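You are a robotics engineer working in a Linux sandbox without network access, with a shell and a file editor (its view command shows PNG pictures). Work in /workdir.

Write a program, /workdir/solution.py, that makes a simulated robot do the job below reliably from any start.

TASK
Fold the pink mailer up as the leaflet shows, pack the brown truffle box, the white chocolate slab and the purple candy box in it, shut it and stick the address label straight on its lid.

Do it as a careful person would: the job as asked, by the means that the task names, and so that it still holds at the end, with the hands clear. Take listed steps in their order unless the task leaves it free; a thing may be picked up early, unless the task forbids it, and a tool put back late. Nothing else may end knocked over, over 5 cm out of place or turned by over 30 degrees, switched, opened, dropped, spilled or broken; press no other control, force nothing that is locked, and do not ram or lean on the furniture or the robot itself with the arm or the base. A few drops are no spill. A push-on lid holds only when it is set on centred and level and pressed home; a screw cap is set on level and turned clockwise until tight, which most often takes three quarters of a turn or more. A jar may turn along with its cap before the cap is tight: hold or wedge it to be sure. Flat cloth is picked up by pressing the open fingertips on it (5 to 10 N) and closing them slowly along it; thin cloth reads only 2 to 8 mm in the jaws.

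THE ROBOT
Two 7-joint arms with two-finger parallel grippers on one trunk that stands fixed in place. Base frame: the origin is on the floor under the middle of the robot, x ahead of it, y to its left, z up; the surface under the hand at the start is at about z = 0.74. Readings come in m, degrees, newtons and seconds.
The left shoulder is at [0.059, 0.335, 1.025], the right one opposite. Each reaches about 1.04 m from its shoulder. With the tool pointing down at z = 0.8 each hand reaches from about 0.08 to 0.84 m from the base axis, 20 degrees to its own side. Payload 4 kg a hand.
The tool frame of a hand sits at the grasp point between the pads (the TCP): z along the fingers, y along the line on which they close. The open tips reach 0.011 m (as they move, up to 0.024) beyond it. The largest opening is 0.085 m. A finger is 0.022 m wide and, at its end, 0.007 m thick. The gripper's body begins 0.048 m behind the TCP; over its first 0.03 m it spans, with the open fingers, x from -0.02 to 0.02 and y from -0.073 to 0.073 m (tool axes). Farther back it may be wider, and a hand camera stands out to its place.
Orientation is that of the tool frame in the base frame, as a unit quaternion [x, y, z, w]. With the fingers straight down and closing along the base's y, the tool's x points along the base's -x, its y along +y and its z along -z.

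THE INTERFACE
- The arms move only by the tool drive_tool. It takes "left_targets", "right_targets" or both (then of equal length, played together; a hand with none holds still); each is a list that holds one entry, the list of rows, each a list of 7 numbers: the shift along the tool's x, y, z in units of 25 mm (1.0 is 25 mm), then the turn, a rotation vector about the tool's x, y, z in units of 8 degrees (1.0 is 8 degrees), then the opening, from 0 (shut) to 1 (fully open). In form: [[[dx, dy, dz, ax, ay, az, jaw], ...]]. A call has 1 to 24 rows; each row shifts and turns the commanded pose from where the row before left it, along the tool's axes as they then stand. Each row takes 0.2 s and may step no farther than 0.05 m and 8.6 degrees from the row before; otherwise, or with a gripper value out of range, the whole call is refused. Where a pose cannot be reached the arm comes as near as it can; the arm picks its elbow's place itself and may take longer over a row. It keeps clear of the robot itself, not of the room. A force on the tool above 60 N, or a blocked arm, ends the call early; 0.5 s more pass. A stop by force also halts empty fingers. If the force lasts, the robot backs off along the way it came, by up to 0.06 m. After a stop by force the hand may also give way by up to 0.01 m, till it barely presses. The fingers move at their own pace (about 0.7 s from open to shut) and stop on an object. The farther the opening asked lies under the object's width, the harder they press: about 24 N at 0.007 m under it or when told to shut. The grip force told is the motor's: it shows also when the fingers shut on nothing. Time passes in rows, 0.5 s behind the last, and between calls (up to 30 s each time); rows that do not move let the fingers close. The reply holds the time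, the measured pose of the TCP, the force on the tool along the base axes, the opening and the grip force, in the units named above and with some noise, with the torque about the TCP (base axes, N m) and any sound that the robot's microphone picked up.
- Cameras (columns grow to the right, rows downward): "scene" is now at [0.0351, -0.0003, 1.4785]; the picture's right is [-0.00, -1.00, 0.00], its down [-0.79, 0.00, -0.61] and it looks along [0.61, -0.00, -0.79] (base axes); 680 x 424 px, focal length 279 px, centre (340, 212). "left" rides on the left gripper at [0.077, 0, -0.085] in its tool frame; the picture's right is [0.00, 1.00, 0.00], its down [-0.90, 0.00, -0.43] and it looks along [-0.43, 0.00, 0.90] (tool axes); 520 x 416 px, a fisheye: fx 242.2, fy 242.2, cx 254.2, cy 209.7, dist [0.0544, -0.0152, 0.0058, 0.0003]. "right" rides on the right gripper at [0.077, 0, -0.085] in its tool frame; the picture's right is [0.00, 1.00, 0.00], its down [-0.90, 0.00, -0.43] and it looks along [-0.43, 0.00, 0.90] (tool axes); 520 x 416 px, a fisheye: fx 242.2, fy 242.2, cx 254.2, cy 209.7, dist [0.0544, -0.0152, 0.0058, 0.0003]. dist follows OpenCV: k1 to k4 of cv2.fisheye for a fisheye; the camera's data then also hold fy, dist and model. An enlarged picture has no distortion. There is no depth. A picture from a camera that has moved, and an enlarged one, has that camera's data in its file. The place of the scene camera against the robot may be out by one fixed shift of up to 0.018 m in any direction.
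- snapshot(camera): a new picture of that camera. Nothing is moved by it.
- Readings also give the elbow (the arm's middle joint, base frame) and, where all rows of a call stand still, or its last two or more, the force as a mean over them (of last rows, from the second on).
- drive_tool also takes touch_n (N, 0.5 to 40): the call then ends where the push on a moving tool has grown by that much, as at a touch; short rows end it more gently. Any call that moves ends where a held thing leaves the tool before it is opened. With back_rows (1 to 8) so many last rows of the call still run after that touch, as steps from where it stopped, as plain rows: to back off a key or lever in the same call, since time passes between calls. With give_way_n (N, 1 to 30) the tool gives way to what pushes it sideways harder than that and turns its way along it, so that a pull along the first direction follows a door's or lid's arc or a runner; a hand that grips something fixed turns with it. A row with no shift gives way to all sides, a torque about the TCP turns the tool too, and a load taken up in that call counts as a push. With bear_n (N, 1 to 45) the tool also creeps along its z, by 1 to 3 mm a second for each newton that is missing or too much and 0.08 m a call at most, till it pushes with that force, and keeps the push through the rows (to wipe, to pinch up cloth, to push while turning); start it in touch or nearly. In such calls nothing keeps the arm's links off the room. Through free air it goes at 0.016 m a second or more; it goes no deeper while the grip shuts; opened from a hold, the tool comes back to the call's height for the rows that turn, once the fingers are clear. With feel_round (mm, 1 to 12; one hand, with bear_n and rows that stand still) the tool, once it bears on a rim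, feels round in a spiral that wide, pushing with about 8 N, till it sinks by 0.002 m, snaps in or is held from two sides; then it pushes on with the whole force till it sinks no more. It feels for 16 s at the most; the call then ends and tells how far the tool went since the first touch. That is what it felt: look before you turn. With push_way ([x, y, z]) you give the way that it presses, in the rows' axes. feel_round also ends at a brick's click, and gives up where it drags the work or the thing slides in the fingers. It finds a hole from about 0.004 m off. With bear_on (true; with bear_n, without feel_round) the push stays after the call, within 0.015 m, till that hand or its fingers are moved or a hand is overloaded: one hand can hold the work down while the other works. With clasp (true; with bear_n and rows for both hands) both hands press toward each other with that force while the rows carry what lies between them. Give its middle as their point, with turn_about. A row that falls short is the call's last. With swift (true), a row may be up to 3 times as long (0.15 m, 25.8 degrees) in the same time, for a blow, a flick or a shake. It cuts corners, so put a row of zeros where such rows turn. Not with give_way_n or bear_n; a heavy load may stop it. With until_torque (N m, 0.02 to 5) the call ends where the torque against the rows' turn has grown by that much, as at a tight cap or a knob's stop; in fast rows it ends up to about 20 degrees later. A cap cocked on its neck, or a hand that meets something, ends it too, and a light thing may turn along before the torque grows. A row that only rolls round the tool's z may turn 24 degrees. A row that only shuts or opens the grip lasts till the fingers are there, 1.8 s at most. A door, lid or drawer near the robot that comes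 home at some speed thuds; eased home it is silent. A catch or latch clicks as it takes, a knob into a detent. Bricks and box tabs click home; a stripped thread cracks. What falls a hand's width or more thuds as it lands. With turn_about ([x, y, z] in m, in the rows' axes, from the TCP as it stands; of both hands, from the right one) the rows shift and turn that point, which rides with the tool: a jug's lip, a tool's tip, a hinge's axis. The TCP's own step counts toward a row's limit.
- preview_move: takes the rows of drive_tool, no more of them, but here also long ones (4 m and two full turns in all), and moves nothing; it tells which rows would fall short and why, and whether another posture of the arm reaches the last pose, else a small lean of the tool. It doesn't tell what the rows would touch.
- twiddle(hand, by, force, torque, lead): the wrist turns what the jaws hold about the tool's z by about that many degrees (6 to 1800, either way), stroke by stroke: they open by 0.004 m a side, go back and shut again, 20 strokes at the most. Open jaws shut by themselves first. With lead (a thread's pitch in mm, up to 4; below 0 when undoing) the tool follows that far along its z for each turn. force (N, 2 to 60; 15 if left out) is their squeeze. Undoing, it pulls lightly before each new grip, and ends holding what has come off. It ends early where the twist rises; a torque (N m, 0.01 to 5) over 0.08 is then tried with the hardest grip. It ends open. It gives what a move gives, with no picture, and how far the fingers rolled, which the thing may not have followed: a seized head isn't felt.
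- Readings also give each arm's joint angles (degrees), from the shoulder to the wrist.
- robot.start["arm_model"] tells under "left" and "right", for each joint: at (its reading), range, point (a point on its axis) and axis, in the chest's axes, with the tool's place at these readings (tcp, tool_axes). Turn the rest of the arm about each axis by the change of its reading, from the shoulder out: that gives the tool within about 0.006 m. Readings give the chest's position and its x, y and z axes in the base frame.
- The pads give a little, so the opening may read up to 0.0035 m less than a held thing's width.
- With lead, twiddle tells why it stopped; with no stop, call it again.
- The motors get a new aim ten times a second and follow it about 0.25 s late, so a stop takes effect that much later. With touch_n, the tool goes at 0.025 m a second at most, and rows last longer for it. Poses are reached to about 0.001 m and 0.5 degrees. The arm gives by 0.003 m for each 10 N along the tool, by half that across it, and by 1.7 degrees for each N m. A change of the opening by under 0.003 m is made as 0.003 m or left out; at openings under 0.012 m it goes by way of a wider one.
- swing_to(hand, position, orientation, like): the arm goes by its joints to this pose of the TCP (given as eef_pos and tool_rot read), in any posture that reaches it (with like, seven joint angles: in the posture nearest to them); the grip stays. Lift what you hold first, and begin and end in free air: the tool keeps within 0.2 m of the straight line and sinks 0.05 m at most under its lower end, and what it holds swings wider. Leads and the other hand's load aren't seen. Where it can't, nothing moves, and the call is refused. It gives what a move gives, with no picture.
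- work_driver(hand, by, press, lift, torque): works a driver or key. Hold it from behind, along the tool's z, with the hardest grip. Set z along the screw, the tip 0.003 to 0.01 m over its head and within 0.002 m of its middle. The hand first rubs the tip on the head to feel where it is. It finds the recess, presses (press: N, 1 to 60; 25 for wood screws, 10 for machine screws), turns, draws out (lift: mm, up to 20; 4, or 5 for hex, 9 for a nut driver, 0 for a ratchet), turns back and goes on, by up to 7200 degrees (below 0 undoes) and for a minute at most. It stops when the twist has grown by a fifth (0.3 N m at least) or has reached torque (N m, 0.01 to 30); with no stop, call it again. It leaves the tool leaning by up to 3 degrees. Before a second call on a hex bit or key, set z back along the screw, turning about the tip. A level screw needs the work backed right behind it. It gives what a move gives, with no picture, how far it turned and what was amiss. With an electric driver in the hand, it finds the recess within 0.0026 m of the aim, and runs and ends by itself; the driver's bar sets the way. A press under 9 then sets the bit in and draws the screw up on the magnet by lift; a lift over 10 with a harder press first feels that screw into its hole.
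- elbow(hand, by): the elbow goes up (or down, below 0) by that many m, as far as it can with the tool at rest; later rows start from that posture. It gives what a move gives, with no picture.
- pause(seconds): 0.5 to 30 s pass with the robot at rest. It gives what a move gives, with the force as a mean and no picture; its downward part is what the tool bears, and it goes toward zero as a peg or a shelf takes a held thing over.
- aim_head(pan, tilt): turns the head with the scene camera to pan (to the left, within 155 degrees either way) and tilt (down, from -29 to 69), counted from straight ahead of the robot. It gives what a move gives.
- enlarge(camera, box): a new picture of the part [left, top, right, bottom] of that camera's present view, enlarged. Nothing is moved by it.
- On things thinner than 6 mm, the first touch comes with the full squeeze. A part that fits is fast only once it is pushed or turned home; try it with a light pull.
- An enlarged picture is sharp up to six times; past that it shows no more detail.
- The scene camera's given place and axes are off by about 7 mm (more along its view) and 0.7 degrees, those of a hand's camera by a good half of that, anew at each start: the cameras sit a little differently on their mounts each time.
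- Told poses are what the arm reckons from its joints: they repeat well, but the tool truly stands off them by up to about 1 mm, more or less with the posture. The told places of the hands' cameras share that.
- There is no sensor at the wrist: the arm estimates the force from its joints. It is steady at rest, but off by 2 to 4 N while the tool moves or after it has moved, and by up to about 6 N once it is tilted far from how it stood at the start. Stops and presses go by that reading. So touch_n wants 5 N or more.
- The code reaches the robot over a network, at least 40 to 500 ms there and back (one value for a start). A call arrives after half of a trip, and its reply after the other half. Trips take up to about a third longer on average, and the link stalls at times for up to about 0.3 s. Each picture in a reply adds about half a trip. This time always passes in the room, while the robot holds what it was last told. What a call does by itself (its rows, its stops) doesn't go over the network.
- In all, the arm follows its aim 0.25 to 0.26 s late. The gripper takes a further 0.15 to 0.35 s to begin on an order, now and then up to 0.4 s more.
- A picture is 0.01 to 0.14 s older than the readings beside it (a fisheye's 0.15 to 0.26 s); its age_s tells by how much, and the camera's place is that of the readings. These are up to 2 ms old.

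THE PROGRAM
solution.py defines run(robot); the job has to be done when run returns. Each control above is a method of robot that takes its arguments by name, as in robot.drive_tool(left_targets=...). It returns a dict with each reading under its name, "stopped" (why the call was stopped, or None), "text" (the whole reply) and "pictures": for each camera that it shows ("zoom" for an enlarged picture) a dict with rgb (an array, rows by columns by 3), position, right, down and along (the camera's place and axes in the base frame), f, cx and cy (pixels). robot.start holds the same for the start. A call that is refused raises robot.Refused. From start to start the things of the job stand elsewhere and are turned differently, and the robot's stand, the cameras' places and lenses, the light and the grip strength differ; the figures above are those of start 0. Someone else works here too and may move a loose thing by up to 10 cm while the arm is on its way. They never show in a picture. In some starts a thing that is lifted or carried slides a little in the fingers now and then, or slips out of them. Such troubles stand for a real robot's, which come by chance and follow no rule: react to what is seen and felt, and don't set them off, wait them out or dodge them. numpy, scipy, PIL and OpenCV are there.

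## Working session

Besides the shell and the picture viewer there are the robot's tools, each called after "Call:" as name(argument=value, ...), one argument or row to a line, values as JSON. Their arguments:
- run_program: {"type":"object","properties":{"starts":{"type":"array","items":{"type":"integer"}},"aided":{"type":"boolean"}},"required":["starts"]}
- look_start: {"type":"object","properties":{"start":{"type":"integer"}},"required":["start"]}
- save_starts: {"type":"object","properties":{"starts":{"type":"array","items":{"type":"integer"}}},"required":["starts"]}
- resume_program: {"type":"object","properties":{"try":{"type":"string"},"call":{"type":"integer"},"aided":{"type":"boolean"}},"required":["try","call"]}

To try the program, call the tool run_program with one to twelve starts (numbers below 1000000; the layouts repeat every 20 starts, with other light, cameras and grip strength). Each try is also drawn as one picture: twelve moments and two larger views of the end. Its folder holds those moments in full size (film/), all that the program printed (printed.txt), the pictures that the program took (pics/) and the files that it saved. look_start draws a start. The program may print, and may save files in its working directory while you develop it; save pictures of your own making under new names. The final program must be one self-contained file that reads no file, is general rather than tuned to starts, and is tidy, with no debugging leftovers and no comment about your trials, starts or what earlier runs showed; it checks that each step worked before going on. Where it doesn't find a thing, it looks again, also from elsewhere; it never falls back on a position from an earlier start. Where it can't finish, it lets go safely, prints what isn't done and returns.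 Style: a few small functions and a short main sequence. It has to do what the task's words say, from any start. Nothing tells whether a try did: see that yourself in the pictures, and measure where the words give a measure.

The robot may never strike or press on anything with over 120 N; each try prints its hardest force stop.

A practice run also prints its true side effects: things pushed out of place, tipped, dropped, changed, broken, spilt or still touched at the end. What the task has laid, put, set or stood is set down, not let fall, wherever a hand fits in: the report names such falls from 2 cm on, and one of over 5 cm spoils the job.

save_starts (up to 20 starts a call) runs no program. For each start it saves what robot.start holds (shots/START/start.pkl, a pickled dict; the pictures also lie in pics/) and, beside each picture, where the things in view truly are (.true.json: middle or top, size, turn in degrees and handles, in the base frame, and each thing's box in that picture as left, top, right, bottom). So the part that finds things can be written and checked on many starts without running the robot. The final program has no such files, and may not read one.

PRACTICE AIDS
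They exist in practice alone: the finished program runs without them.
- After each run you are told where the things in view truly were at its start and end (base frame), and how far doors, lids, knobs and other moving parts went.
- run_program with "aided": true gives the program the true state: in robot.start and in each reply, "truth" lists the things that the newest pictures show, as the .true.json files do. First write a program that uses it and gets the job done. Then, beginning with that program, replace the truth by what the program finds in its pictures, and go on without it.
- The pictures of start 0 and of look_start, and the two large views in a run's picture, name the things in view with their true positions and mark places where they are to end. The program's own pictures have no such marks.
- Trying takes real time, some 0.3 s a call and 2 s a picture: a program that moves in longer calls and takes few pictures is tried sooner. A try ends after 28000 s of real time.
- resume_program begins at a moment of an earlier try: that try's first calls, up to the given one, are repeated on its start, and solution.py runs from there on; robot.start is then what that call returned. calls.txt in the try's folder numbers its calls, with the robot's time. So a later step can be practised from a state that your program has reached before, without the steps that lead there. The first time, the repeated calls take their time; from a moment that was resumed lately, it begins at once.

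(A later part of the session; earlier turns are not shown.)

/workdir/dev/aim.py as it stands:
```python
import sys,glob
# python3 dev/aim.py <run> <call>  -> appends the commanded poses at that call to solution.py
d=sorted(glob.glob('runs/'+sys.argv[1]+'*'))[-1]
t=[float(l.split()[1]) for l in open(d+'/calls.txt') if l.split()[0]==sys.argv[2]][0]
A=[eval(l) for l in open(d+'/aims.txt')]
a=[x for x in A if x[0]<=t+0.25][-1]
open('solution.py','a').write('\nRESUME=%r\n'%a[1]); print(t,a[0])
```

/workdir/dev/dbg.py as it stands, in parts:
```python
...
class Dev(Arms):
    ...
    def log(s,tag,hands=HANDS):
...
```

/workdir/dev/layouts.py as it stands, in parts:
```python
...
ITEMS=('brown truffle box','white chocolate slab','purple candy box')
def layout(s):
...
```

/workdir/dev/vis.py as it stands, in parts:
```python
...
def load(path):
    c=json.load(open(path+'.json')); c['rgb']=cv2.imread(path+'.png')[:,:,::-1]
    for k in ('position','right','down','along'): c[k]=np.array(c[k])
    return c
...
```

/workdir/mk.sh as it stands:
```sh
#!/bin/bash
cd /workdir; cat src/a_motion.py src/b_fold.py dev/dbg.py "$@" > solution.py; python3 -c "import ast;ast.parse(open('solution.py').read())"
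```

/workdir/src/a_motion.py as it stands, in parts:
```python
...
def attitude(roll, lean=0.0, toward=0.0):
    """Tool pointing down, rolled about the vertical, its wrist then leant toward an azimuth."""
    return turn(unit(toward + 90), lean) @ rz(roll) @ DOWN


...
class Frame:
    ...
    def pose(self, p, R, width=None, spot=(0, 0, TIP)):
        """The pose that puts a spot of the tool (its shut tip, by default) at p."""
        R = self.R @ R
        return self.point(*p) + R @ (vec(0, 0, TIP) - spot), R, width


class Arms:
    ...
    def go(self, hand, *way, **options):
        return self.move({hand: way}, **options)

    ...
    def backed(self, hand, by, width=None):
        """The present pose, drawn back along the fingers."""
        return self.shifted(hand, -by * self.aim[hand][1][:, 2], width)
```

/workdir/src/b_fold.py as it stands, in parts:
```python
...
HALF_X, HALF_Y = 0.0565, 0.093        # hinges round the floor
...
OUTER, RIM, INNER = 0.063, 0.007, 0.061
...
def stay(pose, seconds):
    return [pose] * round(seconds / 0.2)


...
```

Call:
resume_program(
  try="036_start19",
  call=47,
  aided=true,
)

```text
start 19: the program ran to its end; ended at 155 s after 15 calls; force stops 0; side effects: gift mailer front is still touched; gift mailer left side is still touched; gift mailer left inner is still touched; picture: runs/038_start19/film.png
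truly, at the start (base frame, m): pink mailer middle [0.589, -0.028, 0.749], turned -150.0 degrees; brown truffle box middle [0.62, 0.182, 0.757], turned -171.0 degrees; pink mailer inside top [0.591, -0.031, 0.751], turned -150.0 degrees; white chocolate slab middle [0.416, 0.208, 0.756], turned 63.0 degrees; purple candy box middle [0.716, 0.26, 0.757], turned 149.0 degrees; address label middle [0.563, -0.44, 0.824], turned -90.0 degrees; pink mailer right inner wall middle [0.42, -0.123, 0.749], turned to -0.0 degrees (shut 90.0, open 0.0); pink mailer right wall top middle [0.45, -0.107, 0.749], turned to -0.0 degrees (shut 90.0, open 0.0); pink mailer right outer wall middle [0.48, -0.089, 0.749], turned to 0.0 degrees (shut 90.0, open 0.0); pink mailer right back ear middle [0.532, -0.16, 0.749], turned to 0.0 degrees (shut 90.0, open 0.0); pink mailer front wall middle [0.546, 0.049, 0.749], turned to 0.0 degrees (shut 90.0, open 0.0); pink mailer left front ear middle [0.646, 0.104, 0.749], turned to -0.0 degrees (shut 90.0, open 0.0); pink mailer right front ear middle [0.446, -0.009, 0.749], turned to -0.0 degrees (shut 90.0, open 0.0); pink mailer right lid wing middle [0.584, -0.232, 0.749], turned to 0.0 degrees (shut 90.0, open 0.0); parcel board middle [0.61, -0.12, 0.744], turned -90.0 degrees; pink mailer back wall middle [0.632, -0.104, 0.749], turned to -0.0 degrees (shut 90.0, open 0.0)
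truly, at the end (base frame, m): pink mailer middle [0.503, -0.141, 0.749], turned -84.0 degrees; brown truffle box middle [0.62, 0.182, 0.757], turned -171.0 degrees; pink mailer inside top [0.507, -0.14, 0.751], turned -84.0 degrees; purple candy box middle [0.716, 0.26, 0.757], turned 149.0 degrees; address label middle [0.563, -0.44, 0.823], turned -90.0 degrees; pink mailer left wall top middle [0.493, -0.042, 0.815], turned to 42.7 degrees (shut 90.0, open 0.0); pink mailer left inner wall middle [0.496, -0.071, 0.803], turned to 82.8 degrees (shut 90.0, open 0.0); pink mailer left front ear middle [0.462, -0.054, 0.78], turned to 88.9 degrees (shut 90.0, open 0.0); pink mailer front wall middle [0.447, -0.147, 0.781], turned to 89.1 degrees (shut 90.0, open 0.0); pink mailer left outer wall middle [0.493, -0.044, 0.781], turned to 82.8 degrees (shut 90.0, open 0.0); pink mailer right front ear middle [0.459, -0.261, 0.78], turned to -0.0 degrees (shut 90.0, open 0.0); pink mailer left back ear middle [0.529, -0.047, 0.783], turned to 88.1 degrees (shut 90.0, open 0.0); pink mailer right outer wall middle [0.516, -0.265, 0.75], turned to 0.7 degrees (shut 90.0, open 0.0); pink mailer left lid wing middle [0.563, -0.029, 0.867], turned to 4.1 degrees (shut 90.0, open 0.0); pink mailer right wall top middle [0.52, -0.3, 0.75], turned to 0.1 degrees (shut 90.0, open 0.0); pink mailer back wall middle [0.564, -0.134, 0.781], turned to 82.7 degrees (shut 90.0, open 0.0)
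truly, parts that move: pink mailer right inner wall turns from 90 (shut) to 0 (open) degrees: -0 at the start, -0 to 0.1 on the way, 0.1 at the end; pink mailer right wall top turns from 90 (shut) to 0 (open) degrees: -0 at the start, -0 to 0.1 on the way, 0.1 at the end; pink mailer right outer wall turns from 90 (shut) to 0 (open) degrees: 0 at the start, 0 to 0.9 on the way, 0.7 at the end; pink mailer right back ear turns from 90 (shut) to 0 (open) degrees: 0 at the start, -36.7 to 0 on the way, -36.6 at the end; pink mailer front wall turns from 90 (shut) to 0 (open) degrees: 0 at the start, 0 to 103.4 on the way, 89.1 at the end; pink mailer left front ear turns from 90 (shut) to 0 (open) degrees: -0 at the start, -0 to 159.3 on the way, 88.9 at the end; pink mailer right front ear turns from 90 (shut) to 0 (open) degrees: -0 at the start, -0 to -0 on the way, -0 at the end; pink mailer right lid wing turns from 90 (shut) to 0 (open) degrees: 0 at the start, 0 to 0.1 on the way, 0.1 at the end
```

```bash
cd /workdir; cut -c1-200 runs/038_start19/log.txt; ls runs/038_start19/pics
```

```text
start    t140 l -22,89,30 F-0,-0,-7 w9.3 r -58,-46,39 F1,-2,19 w2.8 | d0,0,3 y0 tilt1 BW=82 FW=89 LBE=90 LFE=90 LIW=120 LLW=4 LOW=90 LWT=60
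loose    t142 l -22,89,26 F0,-2,2 w12.7 r -58,-45,38 F1,0,18 w2.8 | d0,0,1 y-1 BW=82 FW=89 LBE=90 LFE=90 LIW=120 LLW=4 LOW=90 LWT=56
leant    t143 l 28,88,31 F-1,-2,2 w12.7 r -58,-45,38 F2,0,17 w2.8 | d0,0,1 y-1 BW=82 FW=89 LBE=90 LFE=90 LIW=121 LLW=4 LOW=90 LWT=54
z24      t144 l 28,90,25 F1,-3,3 w12.7 r -58,-45,38 F1,-0,18 w2.8 | d0,0,1 y-1 BW=82 FW=89 LBE=90 LFE=90 LIW=121 LLW=4 LOW=90 LWT=57
z20      t146 l 28,90,21 F1,-2,3 w12.7 r -58,-45,38 F1,-0,17 w2.8 | d0,0,1 y-1 BW=82 FW=89 LBE=90 LFE=90 LIW=120 LLW=4 LOW=90 LWT=57
z16      t147 l 28,89,20 F0,-0,9 w12.7 r -58,-45,38 F1,-0,17 w2.8 | d0,0,1 y-1 BW=82 FW=89 LBE=90 LFE=90 LIW=115 LLW=4 LOW=90 LWT=62
z12      t148 l 28,89,19 F-0,0,15 w12.4 r -58,-45,38 F2,-0,17 w2.8 | d0,0,1 y-1 BW=82 FW=89 LBE=90 LFE=90 LIW=111 LLW=4 LOW=90 LWT=66
z8       t149 l 28,88,18 F-1,1,20 w12.4 r -58,-45,38 F2,-0,17 w2.8 | d0,0,1 y-1 BW=82 FW=89 LBE=90 LFE=90 LIW=108 LLW=4 LOW=90 LWT=69
z4       t150 l 28,88,18 F-4,3,27 w12.4 r -58,-45,38 F2,-0,17 w2.8 | d0,0,1 y-1 BW=82 FW=89 LBE=90 LFE=90 LIW=108 LLW=4 LOW=90 LWT=69
shut     t152 l 28,90,18 F-4,2,27 w9.3 r -58,-45,38 F2,-0,17 w2.8 | d0,0,1 y-1 BW=83 FW=89 LBE=90 LFE=90 LIW=110 LLW=4 LOW=90 LWT=70
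off      t155 l -23,90,66 F0,-0,3 w25.1 r -58,-45,38 F2,-1,17 w2.8 | d-1,0,1 y0 FW=89 LBE=88 LFE=89 LIW=83 LLW=4 LOW=83 LWT=43 bw~83
070_scene.json
070_scene.png
073_left.json
073_left.png
081_left.json
081_left.png
082_zoom.json
082_zoom.png
```

```bash
cd /workdir && python3 -c "
from PIL import Image
a=Image.open('runs/038_start19/pics/081_left.png');b=Image.open('runs/038_start19/pics/082_zoom.png');print(a.size,b.size)
a=a.resize((780,624),Image.LANCZOS)
c=Image.new('RGB',(a.width+b.width,max(a.height,b.height)));c.paste(a,(0,0));c.paste(b,(a.width,0));c.save('pics/s.png')"
```

```text
(520, 416) (680, 424)
```

View /workdir/pics/s.png

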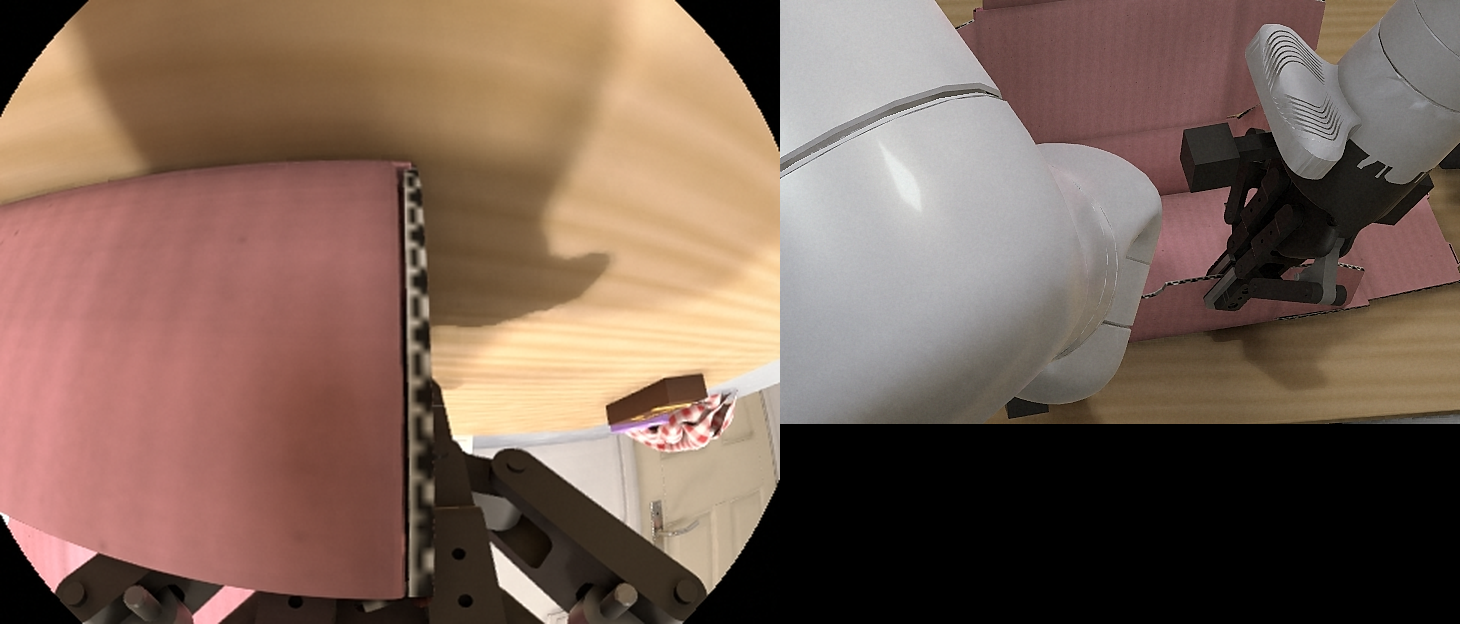

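```bash
cd /workdir && cat > dev/e6.py <<'E'
def run(robot):
    a=Dev(robot); box=a.box; h='left'; a.log('start',[h])
    def at(x,z,lean,w): return box.pose((x,HALF_Y-RIM/2,z),attitude(0,lean,180),w)
    a.go(h,at(-.02,.024,0,0),*stay(at(-.02,.024,0,.015),.6))
    a.go(h,at(.005,.026,20,.015),at(.03,.03,40,.015)); a.log('leant',[h])
    for w in (.0105,.0095,.0085):
        a.go(h,*stay(at(.03,.026,40,.015),.6),*stay(at(.03,.026,40,w),.8)); a.log('w%.1f'%(w*1000),[h])
        for z in (.016,.01,.004,-.004):
            a.go(h,*stay(at(.03,z,40,w),.4)); a.log('z%d'%(z*1000),[h])
            if a.clicks: break
        if a.clicks: break
    a.go(h,at(.03,.022,40,w),*stay((None,None,.025),.6),a.backed(h,.08)); a.log('off',[h])
E
./mk.sh dev/e6.py; python3 dev/aim.py 036_start19 47
```

```text
138.6 138.6
```

Call:
resume_program(
  try="036_start19",
  call=47,
  aided=true,
)

```text
start 19: the program ran to its end; ended at 159 s after 15 calls; force stops 0; side effects: gift mailer front is still touched; picture: runs/039_start19/film.png
truly, at the start (base frame, m): pink mailer middle [0.589, -0.028, 0.749], turned -150.0 degrees; brown truffle box middle [0.62, 0.182, 0.757], turned -171.0 degrees; pink mailer inside top [0.591, -0.031, 0.751], turned -150.0 degrees; white chocolate slab middle [0.416, 0.208, 0.756], turned 63.0 degrees; purple candy box middle [0.716, 0.26, 0.757], turned 149.0 degrees; address label middle [0.563, -0.44, 0.824], turned -90.0 degrees; pink mailer right inner wall middle [0.42, -0.123, 0.749], turned to -0.0 degrees (shut 90.0, open 0.0); pink mailer right wall top middle [0.45, -0.107, 0.749], turned to -0.0 degrees (shut 90.0, open 0.0); pink mailer right outer wall middle [0.48, -0.089, 0.749], turned to 0.0 degrees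 (shut 90.0, open 0.0); pink mailer right back ear middle [0.532, -0.16, 0.749], turned to 0.0 degrees (shut 90.0, open 0.0); pink mailer front wall middle [0.546, 0.049, 0.749], turned to 0.0 degrees (shut 90.0, open 0.0); pink mailer left front ear middle [0.646, 0.104, 0.749], turned to -0.0 degrees (shut 90.0, open 0.0); pink mailer right front ear middle [0.446, -0.009, 0.749], turned to -0.0 degrees (shut 90.0, open 0.0); pink mailer right lid wing middle [0.584, -0.232, 0.749], turned to 0.0 degrees (shut 90.0, open 0.0); parcel board middle [0.61, -0.12, 0.744], turned -90.0 degrees; pink mailer back wall middle [0.632, -0.104, 0.749], turned to -0.0 degrees (shut 90.0, open 0.0)
truly, at the end (base frame, m): pink mailer middle [0.504, -0.141, 0.75], turned -84.0 degrees; brown truffle box middle [0.62, 0.182, 0.757], turned -171.0 degrees; pink mailer inside top [0.508, -0.141, 0.752], turned -84.0 degrees; white chocolate slab middle [0.416, 0.208, 0.756], turned 63.0 degrees; purple candy box middle [0.716, 0.26, 0.757], turned 149.0 degrees; address label middle [0.563, -0.44, 0.823], turned -90.0 degrees; pink mailer left wall top middle [0.494, -0.051, 0.814], turned to 82.8 degrees (shut 90.0, open 0.0); pink mailer left front ear middle [0.463, -0.054, 0.78], turned to 89.5 degrees (shut 90.0, open 0.0); pink mailer left inner wall middle [0.495, -0.055, 0.783], turned to 96.5 degrees (shut 90.0, open 0.0); pink mailer left outer wall middle [0.494, -0.048, 0.782], turned to 89.6 degrees (shut 90.0, open 0.0); pink mailer front wall middle [0.447, -0.147, 0.781], turned to 90.1 degrees (shut 90.0, open 0.0); pink mailer right front ear middle [0.458, -0.261, 0.78], turned to -0.0 degrees (shut 90.0, open 0.0); pink mailer right outer wall middle [0.516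, -0.265, 0.751], turned to 0.8 degrees (shut 90.0, open 0.0); pink mailer left lid wing middle [0.552, -0.031, 0.869], turned to 4.1 degrees (shut 90.0, open 0.0); pink mailer back wall middle [0.561, -0.135, 0.783], turned to 88.0 degrees (shut 90.0, open 0.0); pink mailer right wall top middle [0.519, -0.3, 0.751], turned to 0.1 degrees (shut 90.0, open 0.0)
truly, parts that move: pink mailer right inner wall turns from 90 (shut) to 0 (open) degrees: -0 at the start, -0 to -0 on the way, -0 at the end; pink mailer right wall top turns from 90 (shut) to 0 (open) degrees: -0 at the start, -0 to 0.1 on the way, 0.1 at the end; pink mailer right outer wall turns from 90 (shut) to 0 (open) degrees: 0 at the start, 0 to 0.9 on the way, 0.8 at the end; pink mailer right back ear turns from 90 (shut) to 0 (open) degrees: 0 at the start, 0 to 0 on the way, 0 at the end; pink mailer front wall turns from 90 (shut) to 0 (open) degrees: 0 at the start, 0 to 90.1 on the way, 90.1 at the end; pink mailer left front ear turns from 90 (shut) to 0 (open) degrees: -0 at the start, -0 to 90 on the way, 89.5 at the end; pink mailer right front ear turns from 90 (shut) to 0 (open) degrees: -0 at the start, -0 to -0 on the way, -0 at the end; pink mailer right lid wing turns from 90 (shut) to 0 (open) degrees: 0 at the start, 0 to 0 on the way, 0 at the end
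```

```bash
cd /workdir; cut -c1-200 runs/039_start19/log.txt
```

```text
start    t140 l -22,89,30 F-0,-0,-7 w9.3 | d0,0,3 y0 tilt1 BW=82 FW=89 LBE=90 LFE=90 LIW=120 LLW=4 LOW=90 LWT=60
leant    t143 l 28,89,31 F-1,-2,2 w14.9 | d0,0,1 y-1 BW=82 FW=89 LBE=90 LFE=90 LIW=121 LLW=4 LOW=90 LWT=53
w10.5    t146 l 28,89,26 F-0,-2,1 w10.9 | d0,0,1 y-1 BW=82 FW=89 LBE=90 LFE=90 LIW=121 LLW=4 LOW=90 LWT=57
z16      t147 l 28,89,21 F-1,-1,9 w10.9 | d0,0,1 y-1 BW=82 FW=89 LBE=90 LFE=90 LIW=119 LLW=4 LOW=90 LWT=59
z10      t148 l 28,89,19 F-3,1,18 w11.2 | d0,0,1 y-1 BW=82 FW=89 LBE=90 LFE=90 LIW=112 LLW=4 LOW=90 LWT=66
z4       t149 l 28,88,19 F-4,3,26 w11.2 | d0,0,1 y-1 BW=82 FW=89 LBE=90 LFE=90 LIW=108 LLW=4 LOW=90 LWT=69
z-4      t150 l 28,88,18 F-7,5,39 w11.2 | d0,0,1 y-1 BW=82 FW=89 LBE=90 LFE=90 LIW=108 LLW=4 LOW=90 LWT=70
w9.5     t152 l 29,89,27 F-1,-0,0 w9.3 | d0,0,1 y0 BW=82 FW=89 LBE=90 LFE=90 LIW=118 LLW=4 LOW=90 LWT=62
z16      t154 l 29,89,20 F-2,1,9 w9.6 | d0,0,1 y0 BW=82 FW=89 LBE=90 LFE=90 LIW=116 LLW=4 LOW=90 LWT=63
z10      t154 l 29,89,19 F-3,2,18 w9.6 | d0,0,1 y0 BW=82 FW=89 LBE=90 LFE=90 LIW=108 LLW=4 LOW=90 LWT=71
z4       t156 l 29,89,18 F-4,3,26 w9.9 | d0,0,1 y0 BW=83 FW=89 LBE=90 LFE=90 LIW=102 LLW=4 LOW=90 LWT=78
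NOTE t157 heard: click, click []
z-4      t157 l 29,89,17 F-7,4,38 w9.9 | d0,0,1 y-1 BW=83 FW=89 LBE=90 LFE=90 LIW=96 LLW=4 LOW=90 LWT=84
off      t159 l -23,90,58 F-0,-0,2 w25.1 | d0,0,2 y0 tilt1 BW=88 FW=90 LBE=90 LFE=90 LIW=96 LLW=4 LOW=90 LWT=83
```

```bash
cd /workdir
python3 - <<'E'
import pickle,numpy as np
from PIL import Image
ims=[]
for s in (11,4):
  for t in ('feeder','items','blank'):
    d=pickle.load(open(f'runs/037_start{s}/view_{t}.pkl','rb')); ims.append(Image.fromarray(d['pic']['rgb']))
print({k:(v if k!='rgb' else v.shape) for k,v in d['pic'].items()})
c=Image.new('RGB',(520*3,416*2))
for i,m in enumerate(ims): c.paste(m,(i%3*520,i//3*416))
c.save('pics/s.png')
E
python3 - <<'E'
import sys; sys.path.insert(0,'/workdir/dev')
from layouts import layout,ITEMS
for n in range(20):
    T=layout(n); print(n,T['parcel board']['centre'][:2],[(*T[k]['centre'][:2],round(T[k]['yaw']%180)) for k in ITEMS])
E
```

```text
{'position': array([0.4215, 0.0409, 1.1046]), 'right': array([-0.3323,  0.9081, -0.2549]), 'down': array([0.8104, 0.4132, 0.4156]), 'along': array([ 0.4826, -0.0685, -0.8731]), 'f': 242.2, 'cx': 254.2, 'cy': 209.7, 'fy': 242.2, 'dist': array([ 0.0544, -0.0152,  0.0058,  0.0003]), 'model': 'fisheye', 'age_s': 0.18, 'rgb': (416, 520, 3)}
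0 [np.float64(0.61), np.float64(-0.07)] [(0.516, 0.278, 76), (0.74, 0.191, 157), (0.744, 0.277, 39)]
1 [0.51, -0.02] [(0.329, 0.265, 52), (0.459, 0.252, 41), (0.589, 0.342, 131)]
2 [0.61, -0.07] [(0.588, 0.251, 85), (0.424, 0.239, 18), (0.726, 0.225, 154)]
3 [0.51, -0.12] [(0.339, 0.172, 94), (0.629, 0.175, 21), (0.425, 0.246, 91)]
4 [0.56, -0.02] [(0.53, 0.318, 47), (0.688, 0.226, 98), (0.64, 0.358, 137)]
5 [0.51, -0.02] [(0.341, 0.3, 160), (0.49, 0.341, 120), (0.613, 0.343, 141)]
6 [0.51, -0.02] [(0.648, 0.333, 59), (0.507, 0.316, 74), (0.401, 0.367, 57)]
7 [0.51, -0.02] [(0.345, 0.344, 155), (0.477, 0.354, 89), (0.488, 0.261, 146)]
8 [np.float64(0.56), np.float64(0.030000000000000027)] [(0.469, 0.418, 97), (0.54, 0.345, 86), (0.646, 0.378, 129)]
9 [0.56, -0.02] [(0.639, 0.343, 98), (0.476, 0.308, 75), (0.374, 0.26, 17)]
10 [0.56, -0.02] [(0.5, 0.337, 71), (0.599, 0.275, 13), (0.373, 0.308, 60)]
11 [0.46, -0.12] [(0.445, 0.264, 51), (0.294, 0.257, 97), (0.598, 0.162, 147)]
12 [0.51, 0.03] [(0.351, 0.334, 8), (0.53, 0.333, 127), (0.631, 0.392, 113)]
13 [np.float64(0.5680000000000001), np.float64(0.029000000000000026)] [(0.411, 0.318, 96), (0.492, 0.4, 102), (0.583, 0.355, 64)]
14 [0.46, -0.07] [(0.298, 0.215, 148), (0.455, 0.206, 161), (0.548, 0.308, 22)]
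15 [0.564, -0.006] [(0.562, 0.281, 8), (0.656, 0.334, 96), (0.367, 0.314, 142)]
16 [np.float64(0.61), np.float64(-0.020000000000000018)] [(0.476, 0.357, 15), (0.472, 0.258, 92), (0.756, 0.256, 23)]
17 [0.51, -0.02] [(0.383, 0.231, 97), (0.483, 0.36, 67), (0.594, 0.341, 38)]
18 [0.51, -0.02] [(0.588, 0.259, 90), (0.55, 0.359, 37), (0.652, 0.23, 101)]
19 [0.61, -0.12] [(0.62, 0.182, 9), (0.416, 0.208, 63), (0.716, 0.26, 149)]
```

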